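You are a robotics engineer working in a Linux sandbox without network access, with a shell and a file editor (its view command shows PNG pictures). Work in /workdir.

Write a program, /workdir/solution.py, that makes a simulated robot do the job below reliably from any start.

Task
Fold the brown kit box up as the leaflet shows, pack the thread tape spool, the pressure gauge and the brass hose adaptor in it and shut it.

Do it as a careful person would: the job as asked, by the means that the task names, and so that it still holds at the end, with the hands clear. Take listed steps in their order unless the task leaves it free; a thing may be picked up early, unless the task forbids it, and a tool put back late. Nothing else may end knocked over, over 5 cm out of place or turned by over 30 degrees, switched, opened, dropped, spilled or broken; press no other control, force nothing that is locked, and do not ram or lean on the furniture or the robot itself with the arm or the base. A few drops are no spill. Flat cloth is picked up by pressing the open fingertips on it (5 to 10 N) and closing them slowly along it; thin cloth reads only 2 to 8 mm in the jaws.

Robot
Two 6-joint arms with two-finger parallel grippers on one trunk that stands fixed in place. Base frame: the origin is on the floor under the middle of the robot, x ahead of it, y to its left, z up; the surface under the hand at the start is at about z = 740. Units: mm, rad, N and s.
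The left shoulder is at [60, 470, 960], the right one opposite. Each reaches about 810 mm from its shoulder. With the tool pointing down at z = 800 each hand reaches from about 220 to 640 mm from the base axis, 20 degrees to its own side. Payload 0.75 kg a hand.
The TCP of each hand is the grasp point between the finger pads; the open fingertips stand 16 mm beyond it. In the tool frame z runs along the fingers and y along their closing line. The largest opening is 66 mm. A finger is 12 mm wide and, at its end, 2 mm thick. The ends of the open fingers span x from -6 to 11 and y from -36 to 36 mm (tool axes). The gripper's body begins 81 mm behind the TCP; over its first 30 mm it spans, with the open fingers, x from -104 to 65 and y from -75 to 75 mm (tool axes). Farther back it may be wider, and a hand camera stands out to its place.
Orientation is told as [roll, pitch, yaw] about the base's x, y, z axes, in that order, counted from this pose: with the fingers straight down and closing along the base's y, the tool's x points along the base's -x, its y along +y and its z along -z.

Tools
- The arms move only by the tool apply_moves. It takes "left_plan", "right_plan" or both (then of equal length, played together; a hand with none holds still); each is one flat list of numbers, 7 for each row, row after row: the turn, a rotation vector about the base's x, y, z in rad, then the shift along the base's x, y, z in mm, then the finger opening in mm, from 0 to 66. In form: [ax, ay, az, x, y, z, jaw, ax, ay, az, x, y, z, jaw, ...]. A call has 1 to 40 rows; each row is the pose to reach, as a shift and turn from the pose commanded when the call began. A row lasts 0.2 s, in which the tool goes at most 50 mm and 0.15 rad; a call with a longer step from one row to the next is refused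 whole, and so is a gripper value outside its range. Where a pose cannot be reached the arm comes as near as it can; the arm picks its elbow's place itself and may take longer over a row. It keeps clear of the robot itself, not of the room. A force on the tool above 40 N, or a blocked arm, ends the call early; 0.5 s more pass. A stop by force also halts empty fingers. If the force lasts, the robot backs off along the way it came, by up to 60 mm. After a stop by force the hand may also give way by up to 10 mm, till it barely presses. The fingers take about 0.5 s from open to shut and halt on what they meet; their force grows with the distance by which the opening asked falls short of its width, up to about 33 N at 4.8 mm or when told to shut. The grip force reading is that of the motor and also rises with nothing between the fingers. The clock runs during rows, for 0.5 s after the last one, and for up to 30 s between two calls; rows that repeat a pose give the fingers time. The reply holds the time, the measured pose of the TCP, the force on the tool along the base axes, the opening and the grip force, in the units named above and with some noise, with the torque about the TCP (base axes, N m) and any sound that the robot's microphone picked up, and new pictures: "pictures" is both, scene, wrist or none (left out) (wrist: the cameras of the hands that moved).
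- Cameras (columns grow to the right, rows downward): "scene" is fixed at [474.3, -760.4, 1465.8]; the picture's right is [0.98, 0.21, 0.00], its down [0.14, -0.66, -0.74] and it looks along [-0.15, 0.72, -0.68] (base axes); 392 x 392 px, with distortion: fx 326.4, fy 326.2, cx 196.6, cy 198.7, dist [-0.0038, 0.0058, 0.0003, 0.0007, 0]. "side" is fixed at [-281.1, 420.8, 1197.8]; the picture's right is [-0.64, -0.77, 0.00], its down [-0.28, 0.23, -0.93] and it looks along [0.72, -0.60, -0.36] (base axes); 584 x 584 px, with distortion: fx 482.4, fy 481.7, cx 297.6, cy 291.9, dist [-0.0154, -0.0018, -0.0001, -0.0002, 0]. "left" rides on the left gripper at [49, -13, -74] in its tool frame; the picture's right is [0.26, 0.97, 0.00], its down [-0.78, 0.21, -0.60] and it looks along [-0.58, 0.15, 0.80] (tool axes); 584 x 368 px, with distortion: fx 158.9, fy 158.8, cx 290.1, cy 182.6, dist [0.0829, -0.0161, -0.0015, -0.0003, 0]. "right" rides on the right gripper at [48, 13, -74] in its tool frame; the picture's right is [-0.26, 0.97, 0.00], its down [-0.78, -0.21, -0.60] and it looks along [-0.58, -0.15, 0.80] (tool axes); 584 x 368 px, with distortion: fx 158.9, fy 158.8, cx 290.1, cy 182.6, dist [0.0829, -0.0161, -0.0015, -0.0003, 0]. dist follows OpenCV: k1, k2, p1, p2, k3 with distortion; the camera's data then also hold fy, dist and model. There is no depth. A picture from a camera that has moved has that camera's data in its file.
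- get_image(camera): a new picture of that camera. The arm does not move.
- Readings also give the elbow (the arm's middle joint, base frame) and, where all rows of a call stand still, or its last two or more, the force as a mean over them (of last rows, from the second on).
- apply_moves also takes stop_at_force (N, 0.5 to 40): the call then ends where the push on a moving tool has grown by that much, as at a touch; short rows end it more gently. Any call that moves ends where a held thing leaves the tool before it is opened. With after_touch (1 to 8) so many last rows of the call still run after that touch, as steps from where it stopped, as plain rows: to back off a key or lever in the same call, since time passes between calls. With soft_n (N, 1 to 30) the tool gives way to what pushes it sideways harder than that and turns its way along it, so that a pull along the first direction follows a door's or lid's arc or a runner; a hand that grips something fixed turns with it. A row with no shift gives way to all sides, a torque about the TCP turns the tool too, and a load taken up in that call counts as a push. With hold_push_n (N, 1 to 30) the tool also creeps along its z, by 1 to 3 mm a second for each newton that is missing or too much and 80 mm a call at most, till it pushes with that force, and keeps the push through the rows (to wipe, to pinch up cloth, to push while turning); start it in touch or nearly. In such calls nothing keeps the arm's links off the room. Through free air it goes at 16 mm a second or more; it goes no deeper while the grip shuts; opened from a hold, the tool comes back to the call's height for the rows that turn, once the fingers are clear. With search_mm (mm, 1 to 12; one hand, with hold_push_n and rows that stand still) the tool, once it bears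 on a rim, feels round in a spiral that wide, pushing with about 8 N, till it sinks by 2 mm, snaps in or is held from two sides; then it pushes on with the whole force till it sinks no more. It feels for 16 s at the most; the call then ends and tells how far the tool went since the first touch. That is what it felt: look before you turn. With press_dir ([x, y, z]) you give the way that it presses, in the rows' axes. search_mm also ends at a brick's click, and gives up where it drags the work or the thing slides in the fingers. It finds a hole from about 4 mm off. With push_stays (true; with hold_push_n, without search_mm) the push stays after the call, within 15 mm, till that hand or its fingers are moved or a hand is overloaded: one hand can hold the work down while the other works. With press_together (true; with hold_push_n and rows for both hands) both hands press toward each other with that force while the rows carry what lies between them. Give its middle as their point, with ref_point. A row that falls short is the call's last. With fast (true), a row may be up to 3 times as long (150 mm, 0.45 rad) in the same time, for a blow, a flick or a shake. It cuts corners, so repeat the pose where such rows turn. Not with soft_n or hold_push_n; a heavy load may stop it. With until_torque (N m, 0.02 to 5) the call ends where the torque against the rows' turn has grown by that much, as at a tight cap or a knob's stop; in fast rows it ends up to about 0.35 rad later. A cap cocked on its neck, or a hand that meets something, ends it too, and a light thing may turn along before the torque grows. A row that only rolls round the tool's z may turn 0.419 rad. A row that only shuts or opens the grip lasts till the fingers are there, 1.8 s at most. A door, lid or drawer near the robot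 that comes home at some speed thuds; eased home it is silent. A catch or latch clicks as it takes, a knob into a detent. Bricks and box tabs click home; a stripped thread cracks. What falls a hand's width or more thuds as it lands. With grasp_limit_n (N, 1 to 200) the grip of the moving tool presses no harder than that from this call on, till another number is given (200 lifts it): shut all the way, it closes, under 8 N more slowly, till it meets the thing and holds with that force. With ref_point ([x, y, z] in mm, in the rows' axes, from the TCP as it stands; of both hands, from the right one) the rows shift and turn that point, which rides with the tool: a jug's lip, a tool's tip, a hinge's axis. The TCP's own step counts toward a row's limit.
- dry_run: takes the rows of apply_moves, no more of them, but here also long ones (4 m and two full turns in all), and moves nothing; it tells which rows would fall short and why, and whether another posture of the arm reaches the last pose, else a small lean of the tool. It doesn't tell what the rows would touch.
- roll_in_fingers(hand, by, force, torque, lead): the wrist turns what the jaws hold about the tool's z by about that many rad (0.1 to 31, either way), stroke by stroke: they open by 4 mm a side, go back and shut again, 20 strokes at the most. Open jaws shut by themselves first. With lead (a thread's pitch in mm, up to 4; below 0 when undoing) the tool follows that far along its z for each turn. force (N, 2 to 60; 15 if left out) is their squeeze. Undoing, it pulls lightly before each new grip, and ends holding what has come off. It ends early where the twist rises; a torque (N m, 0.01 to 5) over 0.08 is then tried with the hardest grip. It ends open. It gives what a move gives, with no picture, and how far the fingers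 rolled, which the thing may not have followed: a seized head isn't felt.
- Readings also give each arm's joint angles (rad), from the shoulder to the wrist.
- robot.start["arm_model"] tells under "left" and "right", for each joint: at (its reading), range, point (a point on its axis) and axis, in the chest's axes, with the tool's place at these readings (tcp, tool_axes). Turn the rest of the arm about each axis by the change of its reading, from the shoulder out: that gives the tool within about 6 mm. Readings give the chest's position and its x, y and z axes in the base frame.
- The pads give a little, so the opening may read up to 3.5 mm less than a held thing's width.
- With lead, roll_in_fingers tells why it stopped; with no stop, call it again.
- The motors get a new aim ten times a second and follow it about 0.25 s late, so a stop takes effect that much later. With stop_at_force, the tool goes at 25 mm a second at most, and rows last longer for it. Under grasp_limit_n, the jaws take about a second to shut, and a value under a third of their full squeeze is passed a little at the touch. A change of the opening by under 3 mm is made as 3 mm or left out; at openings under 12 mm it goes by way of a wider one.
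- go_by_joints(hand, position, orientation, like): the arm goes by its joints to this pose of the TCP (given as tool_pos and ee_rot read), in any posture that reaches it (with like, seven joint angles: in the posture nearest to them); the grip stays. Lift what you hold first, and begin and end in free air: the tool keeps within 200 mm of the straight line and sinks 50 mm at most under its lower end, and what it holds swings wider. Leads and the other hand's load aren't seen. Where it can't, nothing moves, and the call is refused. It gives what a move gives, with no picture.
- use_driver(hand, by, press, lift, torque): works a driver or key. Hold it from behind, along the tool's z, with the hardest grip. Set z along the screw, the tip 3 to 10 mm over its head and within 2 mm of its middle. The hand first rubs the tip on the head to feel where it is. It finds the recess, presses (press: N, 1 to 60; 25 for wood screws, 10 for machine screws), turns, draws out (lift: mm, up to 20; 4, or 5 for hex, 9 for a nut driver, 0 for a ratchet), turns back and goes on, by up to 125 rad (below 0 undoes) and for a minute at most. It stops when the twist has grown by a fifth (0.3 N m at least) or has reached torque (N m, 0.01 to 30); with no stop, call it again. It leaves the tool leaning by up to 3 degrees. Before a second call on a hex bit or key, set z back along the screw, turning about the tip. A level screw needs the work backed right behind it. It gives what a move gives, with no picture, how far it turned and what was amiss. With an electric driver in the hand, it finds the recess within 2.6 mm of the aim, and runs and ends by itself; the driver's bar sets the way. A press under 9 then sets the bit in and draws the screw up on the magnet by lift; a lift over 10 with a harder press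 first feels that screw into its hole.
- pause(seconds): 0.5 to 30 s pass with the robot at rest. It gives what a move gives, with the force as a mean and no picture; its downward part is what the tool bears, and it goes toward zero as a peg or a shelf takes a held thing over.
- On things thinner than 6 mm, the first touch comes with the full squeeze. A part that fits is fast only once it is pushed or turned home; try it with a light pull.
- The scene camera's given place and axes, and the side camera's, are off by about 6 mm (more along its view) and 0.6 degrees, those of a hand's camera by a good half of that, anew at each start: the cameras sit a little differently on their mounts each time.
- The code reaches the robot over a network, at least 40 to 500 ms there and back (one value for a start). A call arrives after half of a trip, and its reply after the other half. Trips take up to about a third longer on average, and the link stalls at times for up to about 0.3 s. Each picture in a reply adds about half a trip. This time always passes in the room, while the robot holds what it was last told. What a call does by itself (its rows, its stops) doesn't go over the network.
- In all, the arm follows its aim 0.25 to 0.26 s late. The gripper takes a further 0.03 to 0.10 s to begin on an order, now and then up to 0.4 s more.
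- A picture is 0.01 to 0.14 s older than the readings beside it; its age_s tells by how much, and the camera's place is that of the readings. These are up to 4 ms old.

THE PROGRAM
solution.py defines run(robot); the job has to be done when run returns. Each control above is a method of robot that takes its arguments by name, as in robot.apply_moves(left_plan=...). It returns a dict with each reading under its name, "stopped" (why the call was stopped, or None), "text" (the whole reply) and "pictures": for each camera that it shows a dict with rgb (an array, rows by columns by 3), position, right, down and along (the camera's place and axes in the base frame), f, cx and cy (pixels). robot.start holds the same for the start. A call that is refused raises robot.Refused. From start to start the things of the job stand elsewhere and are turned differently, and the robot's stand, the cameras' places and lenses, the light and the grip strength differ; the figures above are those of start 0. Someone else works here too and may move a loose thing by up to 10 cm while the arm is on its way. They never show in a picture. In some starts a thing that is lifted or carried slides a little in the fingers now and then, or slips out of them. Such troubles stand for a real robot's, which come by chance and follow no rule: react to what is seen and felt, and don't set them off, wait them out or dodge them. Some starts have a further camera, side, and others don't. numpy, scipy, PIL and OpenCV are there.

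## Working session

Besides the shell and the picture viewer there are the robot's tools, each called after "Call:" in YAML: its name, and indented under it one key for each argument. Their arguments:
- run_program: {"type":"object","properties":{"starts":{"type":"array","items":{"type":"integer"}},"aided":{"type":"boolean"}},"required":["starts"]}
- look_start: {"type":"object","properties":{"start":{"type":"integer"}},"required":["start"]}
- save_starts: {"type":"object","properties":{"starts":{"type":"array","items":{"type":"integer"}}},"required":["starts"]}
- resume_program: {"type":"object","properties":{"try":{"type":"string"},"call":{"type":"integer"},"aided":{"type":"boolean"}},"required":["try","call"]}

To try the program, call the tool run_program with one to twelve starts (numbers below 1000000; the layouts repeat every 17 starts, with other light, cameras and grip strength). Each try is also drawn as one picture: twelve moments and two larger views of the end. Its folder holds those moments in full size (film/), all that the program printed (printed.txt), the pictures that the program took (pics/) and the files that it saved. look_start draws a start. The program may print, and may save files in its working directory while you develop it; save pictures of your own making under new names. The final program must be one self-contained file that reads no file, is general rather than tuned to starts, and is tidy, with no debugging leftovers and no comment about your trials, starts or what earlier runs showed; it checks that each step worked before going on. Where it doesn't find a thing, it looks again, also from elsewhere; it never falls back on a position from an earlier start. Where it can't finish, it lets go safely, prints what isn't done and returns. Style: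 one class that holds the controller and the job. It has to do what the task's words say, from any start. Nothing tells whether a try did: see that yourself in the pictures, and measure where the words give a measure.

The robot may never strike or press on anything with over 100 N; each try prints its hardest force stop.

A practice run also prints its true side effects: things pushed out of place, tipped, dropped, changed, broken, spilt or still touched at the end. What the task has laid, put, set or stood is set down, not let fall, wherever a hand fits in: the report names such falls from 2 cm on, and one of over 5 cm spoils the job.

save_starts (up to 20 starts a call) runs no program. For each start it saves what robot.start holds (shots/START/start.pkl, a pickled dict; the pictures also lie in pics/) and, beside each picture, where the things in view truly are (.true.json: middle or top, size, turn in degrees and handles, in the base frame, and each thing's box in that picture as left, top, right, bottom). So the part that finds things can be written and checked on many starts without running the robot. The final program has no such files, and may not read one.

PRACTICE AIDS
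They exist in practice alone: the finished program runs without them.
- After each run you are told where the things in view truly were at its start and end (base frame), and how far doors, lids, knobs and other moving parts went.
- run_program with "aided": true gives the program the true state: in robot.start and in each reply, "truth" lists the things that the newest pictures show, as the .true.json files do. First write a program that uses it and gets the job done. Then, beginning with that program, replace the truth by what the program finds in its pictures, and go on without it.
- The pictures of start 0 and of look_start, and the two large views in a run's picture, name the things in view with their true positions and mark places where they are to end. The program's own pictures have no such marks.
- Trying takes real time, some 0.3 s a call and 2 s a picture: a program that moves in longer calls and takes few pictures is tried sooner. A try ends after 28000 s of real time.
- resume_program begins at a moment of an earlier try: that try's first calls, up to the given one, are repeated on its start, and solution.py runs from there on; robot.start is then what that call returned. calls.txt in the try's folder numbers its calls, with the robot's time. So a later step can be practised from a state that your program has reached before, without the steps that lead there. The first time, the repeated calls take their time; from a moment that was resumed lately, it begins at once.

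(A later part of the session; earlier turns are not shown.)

```bash
cd /workdir; cat part_head.py part_motion.py
```

```text
"""Fold the kit box, pack the spool, the gauge and the adaptor in it and shut it.

Lengths are in mm, angles of the card in degrees, everything else in radians.
The box frame lies in the middle of the base: x along its long side, y toward the lid.
"""
import re
from collections import Counter, namedtuple

import cv2
import numpy as np
from scipy.sparse import coo_matrix
from scipy.sparse.csgraph import dijkstra
from scipy.spatial import ConvexHull
from scipy.spatial.transform import Rotation

HANDS = ('left', 'right')
OTHER = {'left': 'right', 'right': 'left'}
X, Y, Z = np.eye(3)
TABLE = 740.0
SLAB = 35.0                                  # the table top's thickness: its edge has the colour of the mat
PLATE = (200.0, 876.0)                       # the robot's own plate reaches to this x and z
PUSH_JAW = 30.0                              # the opening when one pad pushes a panel
LIFT_PUSHES = (14.0, 17.0, 19.0)             # how hard it pushes at a panel's edge to lift it by friction, try by try
LIFT_ANGLE = 46.0                            # and how far it lifts the panel
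BRACE = 0.6                                  # the share of a push that the holding hand takes up
HALF = 1.4                                   # half the thickness of the card

# The arms: links, limits, joint friction (as lag) and joint stiffness (N mm / rad).
UPPER, FORE, HAND = np.array([59.5, 0, 300.0]), 300.0, 199.7
Q_LOW = np.array([-3.05, -1.81, 0.04, -3.05, 0.15, -3.05])
Q_HIGH = np.array([3.05, 1.22, 3.10, 3.05, 2.19, 3.05])
PLAY = np.array([3.9, 11.8, 8.0, 2.7, 2.6, 5.5]) / 1000
STIFF = np.array([75, 265, 200, 55, 200, 15]) * 1000.0
DOWN = np.diag([-1.0, 1.0, -1.0])            # the tool pointing straight down
TIP = np.array([4.3, 0, 15.7])               # from the TCP to the middle of the fingertips

# The gripper as balls (x, y, z, radius) about TIP; those of a finger move with the jaw.
FINGER_BALLS = np.array([[0, 1, -5, 6], [-1, 4, -16, 9], [-2, 8, -32, 14], [-3, 13, -52, 20], [-4, 17, -76, 25]])
BODY_BALLS = np.array([[-4, -56, -110, 26], [-4, -20, -110, 28], [-4, 20, -110, 28], [-4, 56, -110, 26],
                       [44, -10, -94, 21], [44, 10, -94, 21], [-85, 0, -135, 38], [-45, 0, -140, 32],
                       [-4, 0, -150, 36], [-4, 0, -185, 38], [-4, 0, -218, 46]])
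# Corners of one finger about TIP, y from its pad: at its end and 30 mm up.
FINGER_END = np.array([[4.9, 0, 0.4], [4.9, 2, 0.4], [-4.9, 2, -0.4], [-4.9, 0, -0.4]])
FINGER_UP = np.array([[10.7, 0, -30], [10.7, 14.5, -30], [-15.6, 14.5, -30], [-15.6, 0, -30]])


def mirrored(half):
    return half + [(-x, y) for x, y in half[::-1]]


# The blank: name -> parent, a point of the crease, the way the panel lies from it, outline.
PANELS = {
    'base': (None, (0, 0), (0, 1), mirrored([(81.5, -66.6), (81.5, 66.6)])),
    'front': ('base', (0, -66.6), (0, -1), mirrored([(81.5, -117.5), (81.5, -66.6)])),
    'top': ('front', (0, -117.5), (0, -1), mirrored([(79.5, -124.4), (79.5, -117.5)])),
    'inner': ('top', (0, -124.4), (0, -1), mirrored([(77, -171.9), (79.3, -124.4)])),
    'back': ('base', (0, 66.6), (0, 1), mirrored([(80.3, 66.6), (80.3, 117.7)])),
    'lid': ('back', (0, 117.7), (0, 1), mirrored([(77.5, 117.7), (77.5, 240.6)])),
    'flap': ('lid', (0, 240.6), (0, 1), mirrored([(72.3, 240.6), (60.5, 282.6)])),
}
for end, sign in (('+', 1), ('-', -1)):
    for name, parent, crease, way, corners in (
            ('side', 'base', (81.5, 0), (1, 0), [(81.5, -63.3), (132.9, -63.3), (132.9, 63.3), (81.5, 63.3)]),
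            ('front ear', 'side' + end, (0, -63.3), (0, -1),
             [(83.1, -121.4), (121, -121.4), (130.9, -101.4), (130.9, -63.3), (83.1, -63.3)]),
            ('back ear', 'side' + end, (0, 63.3), (0, 1),
             [(83.1, 63.3), (130.9, 63.3), (130.9, 101.4), (121, 121.4), (83.1, 121.4)]),
            ('wing', 'lid', (77.3, 0), (1, 0),
             [(77.3, 122.5), (94.7, 130.8), (109.8, 150.7), (120.1, 171.2), (120.1, 216.8), (77.3, 233.5)])):
        PANELS[name + end] = (parent, (sign * crease[0], crease[1]), (sign * way[0], way[1]),
                              [(sign * x, y) for x, y in corners][::sign])
NAMES = list(PANELS)
HINGES = NAMES[1:]
LID = ('lid', 'flap', 'wing+', 'wing-')

# The panels that are raised by their edge and pressed over: where they are lifted and where pushed on,
# the spots (x, y, dislike) at which the other hand may hold the card down, the angle to press them to,
# the crease's force at the edge, the extra force at the end and the seconds that it is kept up,
# and the angle that they spring back to and the least that will do.
Overfold = namedtuple('Overfold', 'edge further spots most crease pry dwell rest least')
OVERFOLDS = {'flap': Overfold((0, 282.6), (0, 282.6), [(x, y, ((y - 195) / 30) ** 2 + (x / 15) ** 2)
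                                                       for x in (-20, 0, 20) for y in (150, 170, 190)], 108, 4.8, 0, 0, 57, 45)}
for end, sign in (('+', 1), ('-', -1)):
    OVERFOLDS['side' + end] = Overfold((sign * 132.9, 25), (sign * 132.9, -20), [
        (-sign * x, y, ((y - 30) / 45) ** 2) for x in (20, 40, 58) for y in (15, 40, 55, 80)], 155, 3.8, 8, 8, 93, 87.5)
    OVERFOLDS['wing' + end] = Overfold((sign * 120.1, 190), (sign * 120.1, 200), [
        (-sign * x, y, ((y - 180) / 40) ** 2 + (x / 60) ** 2) for x in (10, 25, 40) for y in (140, 160, 180, 205, 225)], 158, 3.6, 0, 8, 96, 89)
EAR_SPOTS = [(x, y, .3 * (abs(y) > 60)) for x in (-40, 0, 40) for y in (-150, -95, -30, 30, 95, 150, 200)]
BASE_SPOTS = [(x, y, (x / 60) ** 2 + ((y - 20) / 50) ** 2) for x in (-30, 0, 30) for y in (-5, 20, 45)]
FRONT_SPOTS = [(x, y, (x / 40) ** 2 + ((y - 5) / 22) ** 2) for x in (-25, 0, 25) for y in (5, 16, 27)]

# How the front wall's and the lid's creases may be found to stand after a try, first as they should.
FRONT_STATES = [{'front': front, 'top': top, 'inner': inner} for top, inner, fronts in (
    (80, 99, [89]), (58, 45, (42, 50, 58)), (45, 12, (42, 50)), (18, 0, range(8, 60, 8)), (0, 0, range(0, 50, 8))) for front in fronts]
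LIFTED_STATES = [{'front': front, 'top': top, 'inner': 0} for front, top in ((0, 0), (0, 6), (6, 6), (9, 7), (7, 17), (12, 15), (18, 17))]
LID_STATES = ((88, 94), (88, 81), (88, 70), (88, 56), (88, 42), (54, 54), (51, 42), (50, 28), (50, 12), (36, 3), (24, 1), (13, 1))

MAT = np.array([85.0, 125.0, 100.0])         # the colour of the table's mat, to which pictures are balanced
# The leaflet's board: half its width, its height, and how far it leans back from its foot.
LEAFLET = (210.0, 265.0, 135.0)
# The parts: radius, height, width in the jaws, and what speaks for or against them on their top: stuff, radius, weight.
PARTS = {
    'adaptor': (20.0, 22.0, 36.0, (('polish', 13.5, .7), ('white', 4, -.7), ('white', 25, -1.5), ('red', 23, -1.5))),
    'spool': (27.0, 18.0, 54.0, (('red', 23.5, .7),)),
    'gauge': (21.5, 21.0, 43.0, (('white', 6, .35), ('white', 14, .35), ('dark', 5, -.5), ('white', 26, -1.2), ('red', 24.5, -.6))),
}
# Where they go in the box (x, y, the stem's yaw), and along which yaw the jaws close there.
BERTHS = {'adaptor': ((8, 30, 0), 0), 'spool': ((-38, -3, 0), np.pi / 2), 'gauge': ((42, -10, np.pi), np.pi / 2)}
STEM = 37.0                                  # how far the gauge's stem reaches from the middle of its dial

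# What is estimated from the pictures: the errors of arms and cameras, and the box.
SLOT, SPREAD = {}, []
for key, spread in (
        *[(hand, [.02, .015, .02, .05, .04, .045] + [2] * 3 + [1.5] * 3 + [.005] * 3) for hand in HANDS],
        *[(hand + ' here', [1.1] * 3 + [.005] * 3) for hand in HANDS],
        *[(camera, [6] * 3 + [.011] * 3) for camera in ('scene', 'side')],
        ('box', [20, 20, .1]), ('folds', [.01] * len(HINGES))):
    SLOT[key] = slice(len(SPREAD), len(SPREAD) + len(spread))
    SPREAD += spread
SPREAD = np.array(SPREAD, float)


def turn(vector):
    return Rotation.from_rotvec(vector).as_matrix()


def turn_of(matrix):
    return Rotation.from_matrix(matrix).as_rotvec()


def about(axis, angle):
    """Rotation matrices about the y (1) or z (2) axis, for any array of angles."""
    angle = np.asarray(angle, float)
    a, b = (axis + 1) % 3, (axis + 2) % 3
    out = np.zeros(angle.shape + (3, 3))
    out[..., axis, axis] = 1
    out[..., a, a] = out[..., b, b] = np.cos(angle)
    out[..., b, a] = np.sin(angle)
    out[..., a, b] = -np.sin(angle)
    return out


def unit(v):
    return v / (np.linalg.norm(v, axis=-1, keepdims=True) + 1e-12)


def apply(matrix, v):
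    return (matrix @ np.asarray(v, float)[..., None])[..., 0]


def wrap(angle):
    return (angle + np.pi) % (2 * np.pi) - np.pi


def leaning(toward, tilt, roll=0):
    """The tool tilted so that it points down and toward an azimuth, rolled first (degrees)."""
    a = np.radians(toward)
    return turn(np.radians(tilt) * np.array([np.sin(a), -np.cos(a), 0])) @ about(2, np.radians(roll)) @ DOWN


def project(view, points):
    """Pixels of points in a view; points behind the lens land far outside the picture."""
    p = (points - view['eye']) @ view['axes']
    depth = np.maximum(p[..., 2], 1e-3)
    x, y = p[..., 0] / depth, p[..., 1] / depth
    k1, k2, p1, p2, _ = view['dist']
    r2 = np.minimum(x * x + y * y, 6)
    gain = 1 + k1 * r2 + k2 * r2 * r2
    u = (x * gain + 2 * p1 * x * y + p2 * (r2 + 2 * x * x)) * view['f'] + view['cx']
    v = (y * gain + p1 * (r2 + 2 * y * y) + 2 * p2 * x * y) * view['fy'] + view['cy']
    return np.where(((p[..., 2] < 1) | (r2 > 5))[..., None], -1e3, np.stack([u, v], -1))


def sample(image, pixels):
    pixels = np.asarray(pixels, np.float32)
    return cv2.remap(image, pixels[..., 0], pixels[..., 1], cv2.INTER_LINEAR)


def colours(image):
    """Which pixels of a balanced picture show which stuff."""
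    r, g, b = np.moveaxis(image, -1, 0)
    warm, yellow = (r - g) / (r + g + 8), (g - b) / (g + b + 8)
    brass = ((warm > -.025) & (yellow - warm > np.where(g > 205, .07, .13)) & (yellow > .06) & (r > 60)
             | (warm > .04) & (yellow - warm > .17) & (r > 26))
    return {'mat': (warm < -.08) & (yellow > .02) & (g > 28),
            'card': (warm > .02) & (yellow > .07) & (abs(yellow - warm - .02) < .1) & (r > 42),
            'brass': brass,
            'polish': brass | (g > 165) & (abs(warm + .015) < .055),
            'dark': (r < 85) & (g < 85),
            'red': ((warm - yellow > .14) | (warm > .06) & (yellow < .03)) & (r > 80),
            'white': (b > 135) & (abs(warm) < .06) & (yellow < .06)}


def grid(*ticks):
    """All combinations of the values in some lists, one to a row."""
    return np.stack(np.meshgrid(*ticks, indexing='ij'), -1).reshape(-1, len(ticks)).astype(float)


def ring(radius, height, count=12):
    return about(2, np.arange(count) * 2 * np.pi / count) @ [radius, 0, height]


def evenly(corners, count):
    """Points at even steps along the lines through some corners."""
    along = np.cumsum(np.linalg.norm(np.diff(corners, axis=0, prepend=corners[:1]), axis=1))
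    return np.stack([np.interp(np.linspace(0, along[-1], count), along, column) for column in corners.T], 1)


def placed(points, places):
    """Points of a thing as they lie in the room when it stands on the table at places (x, y, yaw)."""
    places = np.asarray(places, float)
    return points @ np.swapaxes(about(2, places[..., 2]), -1, -2) + (places * [1, 1, 0] + TABLE * Z)[..., None, :]


def best_place(score, middle, span, step, rounds=3):
    """Search a grid of places (x, y, yaw) for the highest score, then finer ones around it."""
    span, step = np.array(span, float), np.array(step, float)
    for _ in range(rounds):
        places = middle + grid(*[np.arange(-round(a / b), round(a / b) + 1) * b for a, b in zip(span, step)])
        scores = np.concatenate([score(some) for some in np.array_split(places, len(places) // 2000 + 1)])
        middle, span, step = places[scores.argmax()], np.minimum(span, step * 4 / 3), step / 3
    return middle, scores.max()


def peak(values, index):
    """The offset from an index to the top of the parabola through its neighbours, row by row."""
    rows = np.arange(len(index))
    a, b, c = (values[rows, index + k] for k in (-1, 0, 1))
    return np.clip((a - c) / np.minimum(2 * (a - 2 * b + c), -1e-6), -1, 1)


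# The ways to hold the tool that the planner picks from, in the box frame: (toward, tilt, roll).
STANCES = np.array([(toward, tilt, roll) for tilt in (0, 10, 20, 30, 40, 50)
                    for toward in (range(0, 360, 30) if tilt else [0]) for roll in range(0, 360, 30)], float)
STANCE_AXES = np.array([leaning(*stance) for stance in STANCES])

# The ways in which a hand might do a step: for each, the tool's axes and the fingertips at some
# poses, and how much it is disliked. Touching says that the fingers are meant to meet the card;
# push is the force that the hand exerts at the first pose; at so many last poses it works alone;
# the panels that it takes along are not in its way; stages are folds that the card goes through;
# and the joints are to stay off their limits by the margin.
Track = namedtuple('Track', 'axes tips jaw dislike touching push alone takes stages margin', defaults=[np.zeros(3), 0, (), (), .13])


def track(axes, tips, jaw, dislike, touching=True):
    tips = np.broadcast_to(tips, (len(axes),) + np.shape(tips)[-2:])
    axes = np.broadcast_to(axes if axes.ndim == 4 else axes[:, None], tips.shape + (3,))
    return Track(axes, tips, jaw, dislike + np.zeros(len(axes)), touching)


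def carried(ways, start, goal):
    """A track as it goes along with a thing from one place (x, y, yaw) to another, or to many."""
    goal = np.asarray(goal)[..., None, None, :]
    swing = about(2, goal[..., 2] - start[2])
    return ways._replace(axes=swing @ ways.axes, tips=apply(swing, ways.tips - start * [1, 1, 0]) + goal * [1, 1, 0],
                         push=swing[..., 0, 0, :, :] @ ways.push)


def in_company(ways):
    """A track without the poses at which the other hand has left."""
    count = ways.tips.shape[-2] - ways.alone
    return ways._replace(axes=ways.axes[..., :count, :, :], tips=ways.tips[..., :count, :], alone=0)


def hand_balls(axes, tip, jaw):
    """The centres and radii of balls that fill a gripper, the fingers first, for any array of poses."""
    finger = FINGER_BALLS + np.array([0, jaw / 2, 0, 0])
    own = np.r_[finger, finger * [1, -1, 1, 1], BODY_BALLS]
    return tip[..., None, :] + own[:, :3] @ np.swapaxes(axes, -1, -2), own[:, 3]


def likeness(q, postures):
    """How much like some postures an arm stands, for any array of joint angles."""
    return sum((np.exp(-np.linalg.norm((q - other) * [2, 2, 2, 1.5, 1.5, .7], axis=-1)) for other in postures), np.zeros(q.shape[:-1]))


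def balls_at(points, radius):
    points = np.reshape(points, (-1, 3))
    return np.c_[points, np.full(len(points), radius)]


class KitBoxJob:
    """The controller of both arms, what they see, and the job."""

    def __init__(self, robot):
        self.robot = robot
        self.reading = dict(robot.start)
        self.fixed = [c for c in ('scene', 'side') if c in robot.start['pictures']]
        chest = np.array(robot.start['chest position'])
        self.shoulder = {h: chest + robot.start['arm_model'][h]['point'][1] for h in HANDS}
        self.state, self.doubt = np.zeros(len(SPREAD)), np.diag(SPREAD ** 2)
        self.state[SLOT['box']] = 420, 100, 0
        self.mount, self.looked_from, self.balance = {}, {}, {}
        self.aim = {h: self.joints(h) for h in HANDS}
        self.command = {h: (DOWN, self.read_pose(h)[1]) for h in HANDS}
        self.jaw = {h: float(np.clip(self.reading[h + '_opening'], 0, 66)) for h in HANDS}
        self.load = {h: np.zeros(3) for h in HANDS}
        self.drift = {h: np.zeros(6) for h in HANDS}
        self.lag = {h: np.r_[0, 0, -9, np.zeros(3), 0, -.005, -.004, 0, 0, 0, -.015, 0, PLAY] for h in HANDS}
        self.lag_doubt = {h: np.diag(np.r_[[3.0] * 3, [.002] * 3, [.008] * 6, .015, .015, PLAY * .25] ** 2)
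                          for h in HANDS}
        self.obstacles, self.clutter, self.edges = np.zeros((0, 3)), np.zeros((0, 3)), np.array([[0, 0, -1e3]])
        self.parts, self.packed, self.stuck, self.packers = {}, {}, set(), []
        self.holder, self.carrier, self.heard, self.arm_gap = None, None, '', 6
        self.tries, self.done = Counter(), []
        self.mishaps, self.futile = {h: [] for h in HANDS}, {h: [] for h in HANDS}

    # ---- the arms -------------------------------------------------------------------------

    def arm_pose(self, hand, q):
        """Tool axes, TCP, elbow and wrist at joint angles q, as the robot reckons them."""
        waist = about(2, q[..., 0])
        elbow = self.shoulder[hand] + waist @ about(1, q[..., 1]) @ UPPER
        forearm = waist @ about(1, q[..., 1] + q[..., 2])
        wrist = elbow + forearm[..., 2] * FORE
        axes = forearm @ about(2, q[..., 3]) @ about(1, q[..., 4]) @ about(2, q[..., 5])
        return axes, wrist + axes[..., 2] * HAND, elbow, wrist

    def arm_joints(self, hand, axes, tcp):
        """The inverse of arm_pose, elbow up; a pose too far away puts the elbow past its limit."""
        w = tcp - axes[..., 2] * HAND - self.shoulder[hand]
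        far, upper, bend = np.linalg.norm(w, axis=-1), np.linalg.norm(UPPER), np.arctan2(UPPER[0], UPPER[2])
        q0 = np.arctan2(w[..., 1], w[..., 0])
        inner = np.arccos(np.clip((far ** 2 - upper ** 2 - FORE ** 2) / (2 * upper * FORE), -1, 1))
        q1 = (np.arctan2(np.hypot(w[..., 0], w[..., 1]), w[..., 2]) - bend
              - np.arctan2(FORE * np.sin(inner), upper + FORE * np.cos(inner)))
        q2 = inner + bend - np.maximum(far - upper - FORE + 1, 0)
        m = np.swapaxes(about(2, q0) @ about(1, q1 + q2), -1, -2) @ axes
        return np.stack([q0, q1, q2, np.arctan2(m[..., 1, 2], m[..., 0, 2]), np.arccos(np.clip(m[..., 2, 2], -1, 1)),
                         np.arctan2(m[..., 2, 1], -m[..., 2, 0])], -1)

    def jacobian(self, hand, q):
        axes, tcp, elbow, wrist = self.arm_pose(hand, q)
        waist = about(2, q[..., 0])
        forearm = waist @ about(1, q[..., 1] + q[..., 2])
        spin = np.stack([waist[..., 2], waist[..., 1], waist[..., 1], forearm[..., 2],
                         (forearm @ about(2, q[..., 3]))[..., 1], axes[..., 2]], -2)
        levers = np.stack([tcp - self.shoulder[hand]] * 2 + [tcp - elbow] + [tcp - wrist] * 3, -2)
        return np.swapaxes(np.concatenate([np.cross(spin, levers), spin], -1), -1, -2)

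    def read_pose(self, hand):
        axes = Rotation.from_euler('xyz', self.reading[hand + '_ee_rot']).as_matrix() @ DOWN
        return axes, np.array(self.reading[hand + '_tool_pos'], float)

    def joints(self, hand):
        return self.arm_joints(hand, *self.read_pose(hand))

    def pose(self, hand, q=None, state=None):
        """Where the hand truly is (tool axes, fingertips) when its joints read q."""
        state = self.state if state is None else state
        error, here = state[SLOT[hand]], state[SLOT[hand + ' here']]
        axes, tcp = self.arm_pose(hand, (self.joints(hand) if q is None else q) + error[:6])[:2]
        return axes @ turn(error[12:] + here[3:]), tcp + axes @ (TIP + error[9:12]) + error[6:9] + here[:3]

    def shortfall(self, hand):
        """How far the fingertips are from where they are meant to be."""
        return self.pose(hand)[1] - self.pose(hand, self.aim[hand])[1]

    def joints_for(self, hand, axes, tip):
        """The inverse of pose."""
        error, here = self.state[SLOT[hand]], self.state[SLOT[hand + ' here']]
        axes = axes @ turn(error[12:] + here[3:]).T
        return self.arm_joints(hand, axes, tip - axes @ (TIP + error[9:12]) - error[6:9] - here[:3]) - error[:6]

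    def lag_terms(self, hand, q, drift):
        """How the command has to lead the tool, per coefficient: offset, sag and friction."""
        J = self.jacobian(hand, q)
        _, _, elbow, wrist = self.arm_pose(hand, q)
        lever = [np.hypot(*(wrist - self.shoulder[hand])[:2]) / 500, np.hypot(*(wrist - elbow)[:2]) / 300]
        return np.hstack([np.eye(6), J, J[:, 1:3] * lever, J * drift]), J

    def rows_along(self, hand, stops, step=25.0):
        """Rows (joints, jaw, force) on straight lines through stops: (axes, tip, jaw, force), None to keep."""
        now = (*self.pose(hand, self.aim[hand]), self.jaw[hand], self.load[hand])
        rows = []
        for stop in stops:
            to = tuple(a if b is None else b for a, b in zip(now, (*stop, None, None, None, None)))
            swing = turn_of(to[0] @ now[0].T)
            count = max(1, np.linalg.norm(to[1] - now[1]) / step, np.linalg.norm(swing) / min(.11, step / 90),
                        np.linalg.norm(to[3] - now[3]) / 3)
            for t in np.linspace(0, 1, int(np.ceil(count)) + 1)[1:]:
                tip, jaw, force = (a + (b - a) * t for a, b in zip(now[1:], to[1:]))
                rows.append((self.joints_for(hand, turn(swing * t) @ now[0], tip), jaw, force))
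            now = to
        return rows

    def commands(self, hand, rows):
        """The poses to command so that a hand follows some rows, each with the state that it leaves."""
        last, drift, (axes, tcp), plan = self.aim[hand], self.drift[hand], self.command[hand], []
        for q, jaw, force in rows:
            if (q < Q_LOW).any() or (q > Q_HIGH).any():
                raise RuntimeError(f'the {hand} arm cannot reach a pose')
            drift, last = np.clip(drift + (q - last) / .002, -1, 1), q
            terms, J = self.lag_terms(hand, q, drift)
            lead = terms @ self.lag[hand] + J @ (J[:3].T @ force / STIFF)
            want = self.arm_pose(hand, q)
            swing, shift = turn_of(turn(lead[3:]) @ want[0] @ axes.T), want[1] + lead[:3] - tcp
            axes = turn(swing * min(1, .148 / (np.linalg.norm(swing) + 1e-9))) @ axes
            tcp = tcp + shift * min(1, 49 / (np.linalg.norm(shift) + 1e-9))
            plan.append((axes, tcp, jaw, q, drift, force))
        return plan

    def play(self, rows, rest=1, free=True, carrying=False, pictures=None, **options):
        """Run rows for one hand or both; free says that they end touching nothing.

        Card that slips from between the fingers stops the robot too; then the rest of the rows is run.
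        """
        count = max(len(own) for own in rows.values()) + rest
        rows = {hand: own + own[-1:] * (count - len(own)) for hand, own in rows.items()}
        plans = {hand: self.commands(hand, own) for hand, own in rows.items()}
        for first in range(0, count, 40):
            call = dict(options, pictures=pictures) if pictures and first + 40 >= count else dict(options)
            for hand, plan in plans.items():
                axes0, tcp0 = self.command[hand]
                call[hand + '_plan'] = [float(v) for axes, tcp, jaw, *_ in plan[first:first + 40]
                                        for v in (*turn_of(axes @ axes0.T), *(tcp - tcp0), np.clip(jaw, 0, 66))]
            reply = self.take_in(self.robot.apply_moves(**call))
            trouble = reply['stopped'] or ''.join(re.findall(r'out of reach.*', reply['text']))
            row = re.search(r'row (\d+)', trouble)
            done = min(count, first + (int(row[1]) - 1 if row else 40))
            for hand, plan in plans.items():
                if done:
                    axes, tcp, self.jaw[hand], self.aim[hand], self.drift[hand], self.load[hand] = plan[done - 1]
                    self.command[hand] = (axes, tcp)
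                if trouble:
                    self.lose_track(hand, bool(reply['stopped']))
            if 'left the tool' in trouble and not carrying:
                return self.play({hand: own[min(done, count - 1):] for hand, own in rows.items()}, 1, free, False, pictures, **options)
            if trouble:
                self.arm_gap += 8 * ('other arm' in trouble)
                for hand in rows:
                    self.mishaps[hand] += [rows[hand][-1][0]] * (hand in trouble or len(rows) == 1) * ('left the tool' not in trouble)
                raise RuntimeError(f'a move ended early ({trouble})')
        for hand in plans:
            if free and hand != self.holder:
                self.learn_lag(hand)

    def take_in(self, reply):
        self.reading.update(reply)
        self.heard += ''.join(line for line in reply['text'].splitlines() if line.startswith('heard'))
        return reply

    def lose_track(self, hand, backed_off):
        """After a call that ended early the command is known only roughly; a stop makes the hand rest where it is."""
        if backed_off:
            self.aim[hand], self.command[hand] = self.joints(hand), self.read_pose(hand)
            self.drift[hand], self.load[hand] = np.zeros(6), np.zeros(3)
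            self.lag[hand][:6] -= self.lag_terms(hand, self.aim[hand], self.drift[hand])[0] @ self.lag[hand]
        self.lag_doubt[hand][:6, :6] += np.diag([8.0] * 3 + [.02] * 3) ** 2

    def learn_lag(self, hand):
        terms, J = self.lag_terms(hand, self.aim[hand], self.drift[hand])
        miss = J @ (self.aim[hand] - self.joints(hand))
        doubt = self.lag_doubt[hand]
        doubt[:6, :6] += np.diag([.4] * 3 + [.0005] * 3) ** 2
        expected = terms @ doubt @ terms.T + np.diag([.9] * 3 + [.004] * 3) ** 2
        surprise = miss @ np.linalg.solve(expected, miss)
        gain = doubt @ terms.T @ np.linalg.inv(expected * max(1, surprise / 25))
        self.lag[hand] += gain @ miss
        doubt -= gain @ terms @ doubt

    def move(self, hand, stops, step=25.0, **how):
        """Move one hand; a hand that holds the box down leans against the push."""
        rows = {hand: self.rows_along(hand, stops, step)}
        other = OTHER[hand]
        if other == self.holder and not how.get('free', True):
            rows[other] = [(self.aim[other], self.jaw[other], np.r_[-BRACE * force[:2], self.load[other][2]])
                           for _, _, force in rows[hand]]
        self.play(rows, **how)

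    def wait(self, seconds):
        self.take_in(self.robot.pause(seconds=seconds))
```

```bash
cd /workdir; cat part_vision.py
```

```text
    # ---- the box as a model ---------------------------------------------------------------

    def box(self, state=None):
        """Axes and origin of the box frame."""
        x, y, yaw = (self.state if state is None else state)[SLOT['box']]
        return about(2, yaw), np.array([x, y, TABLE + HALF])

    def place(self):
        return self.state[SLOT['box']].copy()

    def folds(self, state=None):
        return dict(zip(HINGES, (self.state if state is None else state)[SLOT['folds']]))

    def expect(self, name, angle, spread):
        """Set what a crease is believed to stand at."""
        i = SLOT['folds'].start + HINGES.index(name)
        self.state[i] = angle
        self.doubt[i, :] = self.doubt[:, i] = 0
        self.doubt[i, i] = spread ** 2

    def assume(self, folds, spread):
        for name, angle in folds.items():
            self.expect(name, angle, spread)

    def loosen(self, shift, swing):
        """The box has been touched and may have slid."""
        self.doubt[SLOT['box'], SLOT['box']] += np.diag([shift, shift, swing]) ** 2

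    def frames(self, folds=None, state=None):
        """For each panel: how its flat coordinates map to the room, and its crease (point, axis)."""
        folds = {**self.folds(state), **(folds or {})}
        out = {'base': (*self.box(state), np.zeros(3), np.zeros(3))}
        for name in HINGES:
            parent, point, way, _ = PANELS[name]
            axes, origin = out[parent][:2]
            point, axis = np.array([*point, 0.0]), np.array([way[1], -way[0], 0.0])
            fold = turn(axis * np.radians(folds[name]))
            out[name] = (axes @ fold, origin + axes @ (point - fold @ point), origin + axes @ point, axes @ axis)
        return out

    @staticmethod
    def rim(frames, pitch=3.5):
        """Points along the panels' outlines, with outward and face normals and the panel's number."""
        points, outward, faces, owner = [], [], [], []
        for i, name in enumerate(NAMES):
            axes, origin = frames[name][:2]
            corners = np.array([(*c, 0) for c in PANELS[name][3]], float)
            for a, b in zip(corners, np.roll(corners, -1, 0)):
                length = np.linalg.norm(b - a)
                count = max(1, int((length - 3) / pitch))
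                along = 2 + (length - 4) * (np.arange(count) + .5) / count
                points.append((a + along[:, None] * (b - a) / length) @ axes.T + origin)
                outward.append(np.tile(axes @ np.cross(b - a, Z) / length, (count, 1)))
                faces.append(np.tile(axes[:, 2], (count, 1)))
                owner.append(np.full(count, i))
        return tuple(np.concatenate(v) for v in (points, outward, faces, owner))

    @staticmethod
    def hits(frames, eye, points):
        """Per panel, at what share of the way from the eye to each point the ray meets it."""
        out = np.full((len(NAMES), len(points)), np.inf)
        for i, name in enumerate(NAMES):
            axes, origin = frames[name][:2]
            start, ray = (eye - origin) @ axes, (points - eye) @ axes
            share = -start[2] / np.where(abs(ray[:, 2]) < 1e-9, 1e-9, ray[:, 2])
            spot = start[:2] + ray[:, :2] * share[:, None]
            corners = np.array(PANELS[name][3], float)
            normals = (np.roll(corners, -1, 0) - corners)[:, ::-1] * [1, -1]
            inside = (spot @ normals.T < (corners * normals).sum(1)).all(1) & (share > 0)
            out[i, inside] = share[inside]
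        return out

    # ---- seeing ---------------------------------------------------------------------------

    def shot(self, camera, reply=None):
        """A picture, with the joints that it was taken at."""
        reply = reply or self.robot.get_image(camera=camera)
        picture = dict(reply['pictures'][camera], camera=camera)
        red, green, blue = np.moveaxis(picture['rgb'].astype(np.float32), -1, 0)
        mat = (green > red * 1.2) & (green > blue) & (green > 50)
        if mat.mean() > (.3 if camera in self.balance else .01):
            self.balance[camera] = MAT / np.median(picture['rgb'][mat], 0)
        gain = self.balance.get(camera, np.ones(3))
        picture['image'] = np.minimum(picture['rgb'] * gain, 250 * gain.min()).astype(np.float32)
        u, _, v = np.linalg.svd(np.array([picture['right'], picture['down'], picture['along']]).T)
        picture['axes'], picture['eye'] = u @ v, np.array(picture['position'], float)
        picture['q'] = {h: self.joints(h) for h in HANDS}
        picture['jaws'] = {h: self.reading[h + '_opening'] for h in HANDS}
        return picture

    def view(self, shot, state=None):
        """The shot with its camera's place as now estimated."""
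        state, camera = self.state if state is None else state, shot['camera']
        if camera in HANDS:
            axes, tip = self.pose(camera, shot['q'][camera], state)
            return dict(shot, axes=axes @ self.mount[camera][0], eye=tip + axes @ self.mount[camera][1])
        error = state[SLOT[camera]]
        return dict(shot, axes=turn(error[3:]) @ shot['axes'], eye=shot['eye'] + error[:3])

    def calibrate_mounts(self):
        """Find where each hand camera sits from the outline of its own fingers."""
        shots = {h: [self.shot(h, self.robot.start)] for h in HANDS}
        for jaw in (40, 15):
            self.play({h: [(self.aim[h], jaw, self.load[h])] for h in HANDS}, rest=3, free=False, pictures='wrist')
            for hand in HANDS:
                shots[hand].append(self.shot(hand, self.reading))
        for hand in HANDS:
            axes, tcp = self.read_pose(hand)
            told = axes.T @ shots[hand][-1]['axes'], (shots[hand][-1]['eye'] - tcp) @ axes - TIP
            self.mount[hand] = self.fit_mount(shots[hand], *told)

    def fit_mount(self, shots, axes, eye):
        def moved(shot, x):
            return dict(shot, axes=turn(x[:3]) @ axes, eye=eye + x[3:])

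        def misses(x):
            return np.concatenate([((project(moved(s, x), p) - m) * n).sum(1) for s, p, m, n in found])

        x, steps = np.zeros(6), np.diag([1e-4] * 3 + [1e-2] * 3)
        prior = np.diag([.004] * 3 + [3.5] * 3) ** 2
        for reach in (22, 14, 8, 4, 2):
            found = [(s, *self.finger_edges(moved(s, x), reach)) for s in shots]
            for _ in range(4):
                miss = misses(x)
                J = np.array([(misses(x + step) - miss) / step.sum() for step in steps]).T
                sigma = max(.4, reach / 5)
                weight = 1 / (sigma ** 2 + miss ** 2) / 3
                x = x - np.linalg.solve(J.T @ (J * weight[:, None]) + np.linalg.inv(prior),
                                        J.T @ (weight * miss) + np.linalg.solve(prior, x))
        return turn(x[:3]) @ axes, eye + x[3:]

    @staticmethod
    def finger_edges(view, reach):
        a, b, a_up, b_up = np.array([[9.2, .5, 16.2], [-.6, .1, 15.2], [15, 14.5, -14], [-11.3, 3, -14]]) - TIP
        lines = [(p, q, t) for p, q, ts in ((a, b, np.linspace(.2, .8, 6)), (a, a_up, np.linspace(.08, 1, 14)),
                                            (b, b_up, np.linspace(.08, 1, 14))) for t in ts]
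        pad, flip = Y * view['jaws'][view['camera']] / 2, np.array([1, -1, 1])
        points, along, middle = (np.r_[v, v * flip] for v in (
            np.array([p + (q - p) * t + pad for p, q, t in lines]), np.array([unit(q - p) for p, q, _ in lines]),
            np.tile((a + b + a_up + b_up) / 4 + pad, (len(lines), 1))))
        pixels = project(view, points)
        normal = unit((project(view, points + along) - pixels)[:, ::-1] * [-1, 1])
        normal *= np.sign(((pixels - project(view, middle)) * normal).sum(1))[:, None]
        offsets = np.arange(-reach - 1.5, reach + 1.51, .5)
        grey = sample(view['rgb'].mean(2).astype(np.float32), pixels[:, None] + normal[:, None] * offsets[:, None])
        slope = (grey[:, 4:] - grey[:, :-4])[:, 1:-1]
        score = slope * (grey[:, :-6] < 65)
        best = np.clip(score.argmax(1), 1, score.shape[1] - 2)
        good = score[np.arange(len(best)), best] > 20
        found = pixels + normal * (offsets[3:-3][best] + peak(slope, best) / 2)[:, None]
        return points[good], found[good], normal[good]

    def outline(self, view, frames, pitch=3.5):
        """The model's edges that a view shows: points, the way out across them, their panel, and if no card lies behind."""
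        points, outward, faces, owner = self.rim(frames, pitch)
        sight = view['eye'] - points
        points = points + faces * (np.sign((sight * faces).sum(1)) * HALF * ((sight * outward).sum(1) < 0))[:, None]
        along = np.cross(outward, faces)
        across = unit(np.cross(along, sight))
        across *= np.sign((across * outward).sum(1))[:, None]
        beyond = np.min([self.hits(frames, view['eye'], points + across * d) for d in (2.5, 5)], 0)
        clear = np.array([abs((points - frames[name][1]) @ frames[name][0][:, 2]) > 6 for name in NAMES])
        keep = (np.isinf(beyond) | (beyond > 1) & clear).all(0)
        pixels = project(view, points)
        normal = unit((project(view, points + along) - pixels)[:, ::-1] * [-1, 1])
        normal *= np.sign(((project(view, points + across) - pixels) * normal).sum(1))[:, None]
        return tuple(v[keep] for v in (points, across, pixels, normal, owner, np.isinf(beyond).all(0)))

    def card_edges(self, view, frames, reach):
        """Model points on the box's silhouette and where the picture shows card meeting the mat near them."""
        points, _, pixels, normal, owner, free = self.outline(view, frames)
        offsets = np.arange(-reach - 3, reach + 3.01, .5)
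        strip = sample(view['image'], pixels[:, None] + normal[:, None] * offsets[:, None])
        stuff, signal = colours(strip), strip[..., 0] - .6 * strip[..., 1]
        slope = signal[:, 4:-8] - signal[:, 8:-4]
        score = slope * (stuff['card'][:, :-12] & stuff['mat'][:, 12:])
        best = np.clip(score.argmax(1), 1, score.shape[1] - 2)
        good = free & (score[np.arange(len(best)), best] > 10)
        found = pixels + normal * (offsets[6:-6][best] + peak(slope, best) / 2)[:, None]
        return points[good], found[good], normal[good], owner[good]

    def evidence(self, shots, folds=None, names=NAMES, width=3.0):
        """How many points along some panels' edges the shots bear out, and how many they contradict."""
        frames, votes = self.frames(folds), []
        for view in map(self.view, shots):
            _, _, pixels, normal, owner, free = self.outline(view, frames, 5)
            own = np.isin(owner, [NAMES.index(name) for name in names])
            for offset in (width * .6, width):
                sides = sample(view['image'], pixels[:, None] + normal[:, None] * [[-offset], [offset]])
                card, mat = (colours(sides)[k].T for k in ('card', 'mat'))
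                contrast = abs(np.diff(np.log(sides.sum(2) + 20))[:, 0])
                votes.append(np.select([mat[0], ~card[0], mat[1], ~card[1], free],
                                       [-1, 0, 1, 0, -1], np.clip(contrast * 6 - .5, -.5, 1)) * own / 2)
        votes = np.concatenate(votes)
        return votes[votes > 0].sum(), -votes[votes < 0].sum()

    def edge_equations(self, shot, state, frames, reach):
        """The misses of the model's edges in a shot (pixels) and how they change with the state."""
        view = self.view(shot, state)
        points, found, normal, owner = self.card_edges(view, frames, reach)
        pixels = project(view, points)
        pull = np.stack([((project(view, points + e * .01) - pixels) * normal).sum(1) * 100 for e in (X, Y, Z)], 1)
        J = np.zeros((len(points), len(state)))
        for key in (shot['camera'], shot['camera'] + ' here'):
            for i in range(len(state))[SLOT.get(key, slice(0))]:
                nudged = self.view(shot, state + np.eye(len(state))[i] * 1e-4)
                swing, shift = turn_of(nudged['axes'] @ view['axes'].T), nudged['eye'] - view['eye']
                J[:, i] = -(pull * (shift + np.cross(swing, points - view['eye']))).sum(1) * 1e4
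        J[:, SLOT['box']] = np.c_[pull[:, :2], np.cross(points - frames['base'][1], pull)[:, 2]]
        for i, name in enumerate(NAMES):
            own = owner == i
            while name != 'base':
                point, axis = frames[name][2:]
                J[own, SLOT['folds'].start + HINGES.index(name)] = np.radians(
                    np.cross(points[own] - point, pull[own]) @ axis)
                name = PANELS[name][0]
        return ((pixels - found) * normal).sum(1), J

    def fit(self, shots, reaches=(14, 8, 4, 2.5, 2)):
        """Update the whole estimate from shots of one moment; gives the number of edge points that agree."""
        for shot in shots:
            hand = shot['camera']
            if hand in HANDS:
                q, here = shot['q'][hand], SLOT[hand + ' here']
                keep = np.exp(-np.linalg.norm((q - self.looked_from.get(hand, q)) * [2, 2, 2, 1, 1, 1]) / 1.2)
                self.state[here] *= keep
                self.doubt[here, :] *= keep
                self.doubt[:, here] *= keep
                self.doubt[here, here] += np.diag(SPREAD[here] ** 2 * (1.02 - keep ** 2))
                self.looked_from[hand] = q
        prior, state = np.linalg.inv(self.doubt), self.state.copy()
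        for reach in reaches:
            frames = self.frames(state=state)
            miss, J = (np.concatenate(v) for v in zip(*[
                self.edge_equations(s, state, frames, reach if s['camera'] in HANDS else max(2, reach / 2.5))
                for s in shots]))
            change = np.zeros(len(state))
            for _ in range(5):
                weight = 1 / (max(.4, reach / 5) ** 2 + (miss + J @ change) ** 2) / 6
                total = J.T @ (J * weight[:, None]) + prior
                change = -np.linalg.solve(total, J.T @ (weight * miss) + prior @ (state - self.state))
            state += change
        agree = int((abs(miss + J @ change) < 1).sum())
        if agree >= 30:
            self.state, self.doubt = state, np.linalg.inv(total)
        return agree

    def measure(self, shots, name, angles, along=()):
        """Take a crease to stand at the angle that the edges of its panel, and of some along with it, bear out best.

        Gives False, and changes nothing, where the shots leave the angle open.
        """
        def score(angle):
            return np.subtract(*self.evidence(shots, {name: angle}, (name, *along)))

        scores = np.array([score(a) - abs(a - self.folds()[name]) / 30 for a in angles])
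        best = angles[scores.argmax()]
        margin = scores.max() - scores[abs(angles - best) > 13].max(initial=0)
        self.note('measure', name, best, scores.max(), margin, self.true_folds().get(name))
        if margin < 2.5:
            return False
        near = best + np.arange(-6, 6.1)
        weights = np.exp([score(a) - scores.max() for a in near])
        self.expect(name, near @ weights / weights.sum(), 2)
        self.fit(shots, (3, 2))
        return True

    @staticmethod
    def layer(view, plus, minus=None):
        """A picture that is 1 on one stuff, -1 on another and 0 elsewhere."""
        stuff = colours(view['image'])
        return cv2.blur(stuff[plus].astype(np.float32) - stuff.get(minus, 0), (2, 2) if view['camera'] in HANDS else (1, 1))

    def covers(self, shot, states):
        """For each of some states of the creases, by how many pixels the card outweighs the mat within the box's silhouette."""
        view, out = self.view(shot), []
        stuff = colours(view['image'])
        for folds in states:
            points, _, _, owner = self.rim(self.frames(folds), 8)
            pixels, mask = project(view, points), np.zeros(stuff['mat'].shape, np.uint8)
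            for i in set(owner[pixels[:, 0] > -999]):
                cv2.fillPoly(mask, [(pixels[(owner == i) & (pixels[:, 0] > -999)] * 8).astype(np.int32)], 1, shift=3)
            out.append(int(stuff['card'][mask > 0].sum()) - int(stuff['mat'][mask > 0].sum()))
        return np.array(out)

    def likeliest(self, shot, states, scores):
        """Add to the scores of some states of the creases what a shot says, and assume the best; gives the new scores."""
        for _ in range(2):
            state, doubt = self.state.copy(), self.doubt.copy()
            self.fit([shot], (10, 5, 2.5))
            total = scores + self.covers(shot, states)
            self.state, self.doubt = state, doubt
            self.assume(states[total.argmax()], 4)
        return total - total[0]

    def find_box(self, shots, middle, span, step):
        """Search for the box, folded as it is believed to be, by its silhouette; gives its place and how well that agrees."""
        axes, origin = self.box()
        shapes = []
        for view in map(self.view, shots):
            points, across, _, _, _, free = self.outline(view, self.frames(), 16)
            sight = points - view['eye']
            level = unit(across - sight * across[:, 2:] / sight[:, 2:])
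            sides = [(points + level * d - origin)[free] @ axes + HALF * Z for d in (-step[0] / 2, step[0] / 2)]
            shapes.append((view, self.layer(view, 'card', 'mat'), *sides))

        def score(places):
            return sum(sign * sample(layer, project(view, placed(points, places))).mean(1) / 2
                       for view, layer, *sides in shapes for sign, points in zip((1, -1), sides))

        return best_place(score, middle, span, step)

    def believe(self, place):
        """Take the box to be at about a place."""
        self.state[SLOT['box']] = place
        self.doubt[SLOT['box'], :] = self.doubt[:, SLOT['box']] = 0
        self.loosen(8, .05)

    def calibrate(self, shots, place):
        """Estimate the errors of cameras and arms afresh on the blank, taken to lie at about a place.

        Gives how many of its edge points the hands' shots deny for each that they bear out.
        """
        self.state, self.doubt, self.looked_from = np.zeros(len(SPREAD)), np.diag(SPREAD ** 2), {}
        self.believe(place)
        self.fit([shot for shot in shots if shot['camera'] in self.fixed][-len(self.fixed):])
        votes = np.array([1.0, 0])
        for shot in shots:
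            if shot['camera'] in HANDS:
                self.fit([shot], (30, 18, 10, 5, 2.5, 2))
                votes += self.evidence([shot])
        self.note('tour', votes, self.place())
        return votes[1] / votes[0]

    def find_leaflet(self, shots):
        """Put the leaflet's board among the obstacles."""
        def board(across, up):
            spots = grid(across, up)
            return np.c_[spots[:, 0] * LEAFLET[0], spots[:, 1] * LEAFLET[2], spots[:, 1] * LEAFLET[1]]

        face = board(np.linspace(-.94, .94, 10), (.04, .3, .6, .9))
        around = np.r_[board((-1.1, 1.1), (.1, .3, .6, .9)), board(np.linspace(-.9, .9, 10), [0]) - 16 * Y]
        views = [(view, self.layer(view, 'white', 'mat')) for view in map(self.view, shots)]

        def score(places):
            return sum(sign * sample(layer, project(view, placed(points, places))).mean(1)
                       for view, layer in views for sign, points in ((1, face), (-.7, around)))

        place, agreement = best_place(score, [600, 100, -1.2], (250, 400, 1.1), (20, 25, .1))
        if agreement > .4:
            self.obstacles = placed(board(np.linspace(-1, 1, 22), np.linspace(0, 1, 14)), place)

    def find_table(self, shots):
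        """The table's edges, as the hull of the patch of mat and card that the box lies on, and the big things on it."""
        xs, ys = np.arange(100, 850, 5.0), np.arange(-650, 750, 5.0)
        cells = grid(xs, ys, [TABLE]).reshape(len(xs), len(ys), 3)
        seen = np.any([np.all([sample(self.layer(view, 'mat'), project(view, cells - depth * Z)) > .6 for depth in (0, SLAB)], 0)
                       for view in map(self.view, shots)], 0)
        seen = cv2.morphologyEx(seen.astype(np.uint8), cv2.MORPH_OPEN, np.ones((3, 3), np.uint8))
        rim = self.rim(self.frames())[0][:, :2]
        linked = cv2.dilate(seen, np.ones((5, 5), np.uint8))
        cv2.fillConvexPoly(linked, ((rim[ConvexHull(rim).vertices] - cells[0, 0, :2]) / 5)[:, ::-1].astype(np.int32), 1)
        labels = cv2.connectedComponents(linked)[1]
        own = labels == labels[tuple(((self.box()[1] - cells[0, 0])[:2] / 5).astype(int))]
        self.edges = ConvexHull(np.r_[cells[own & (seen > 0), :2], rim]).equations
        hidden = (cv2.morphologyEx(1 - linked, cv2.MORPH_OPEN, np.ones((11, 11), np.uint8)) > 0) & (self.inside_table(cells) > 0)
        self.clutter = cells[::4, ::4][hidden[::4, ::4]]

    def inside_table(self, points):
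        """How far inside the table's edges some points lie."""
        return -(points[..., :2] @ self.edges[:, :2].T + self.edges[:, 2]).max(-1)

    def find_part(self, name, shots, middle, span, step):
        """The place (x, y, yaw) near a middle where the shots show a part best, and how well they do (about 0 to 1)."""
        radius, height, _, marks = PARTS[name]
        tests = []
        for view in map(self.view, shots):
            ground = self.layer(view, 'mat') + self.layer(view, 'card')
            sight = unit(np.r_[middle[:2], TABLE] - view['eye'])
            side, around = unit(np.cross(sight, Z)), ring(1, 0, 16)[:, :2]
            way, flat = around @ [side, np.cross(side, sight)], around @ [side, np.cross(Z, side)]
            edge = flat * radius + Z * height * (flat @ sight > 0)[:, None]
            gap = max(1.5, 1.3 * np.linalg.norm(np.r_[middle[:2], TABLE] - view['eye']) / view['f'])
            tests += [(view, ground, edge + way * gap, .3), (view, ground, edge - way * gap, -.3)]
            tests += [(view, self.layer(view, stuff), ring(r, height), weight) for stuff, r, weight in marks]

        def score(places):
            free = self.gap(places[:, None] * [1, 1, 0], 0, balls_at(self.obstacles * [1, 1, 0], 0)) > radius
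            return (sum(weight * sample(layer, project(view, placed(points, places))).mean(1) for view, layer, points, weight in tests)
                    - 9 * ~(free & (self.inside_table(places) > 0)))

        place, agreement = best_place(score, np.r_[middle[:2], 0], (*span, 0), (step, step, 1))
        if name == 'gauge':
            stem, yaws = grid((26, 30, 34), (-2, 2), [height / 2]), np.arange(72) * np.pi / 36
            brass = sum(sample(self.layer(view, 'brass'), project(view, placed(stem, grid(place[:1], place[1:2], yaws)))).sum(1)
                        for view in map(self.view, shots))
            place[2] = np.angle((brass ** 2) @ np.exp(1j * yaws)) if brass.max() > 2 else np.nan
        return place, agreement
```

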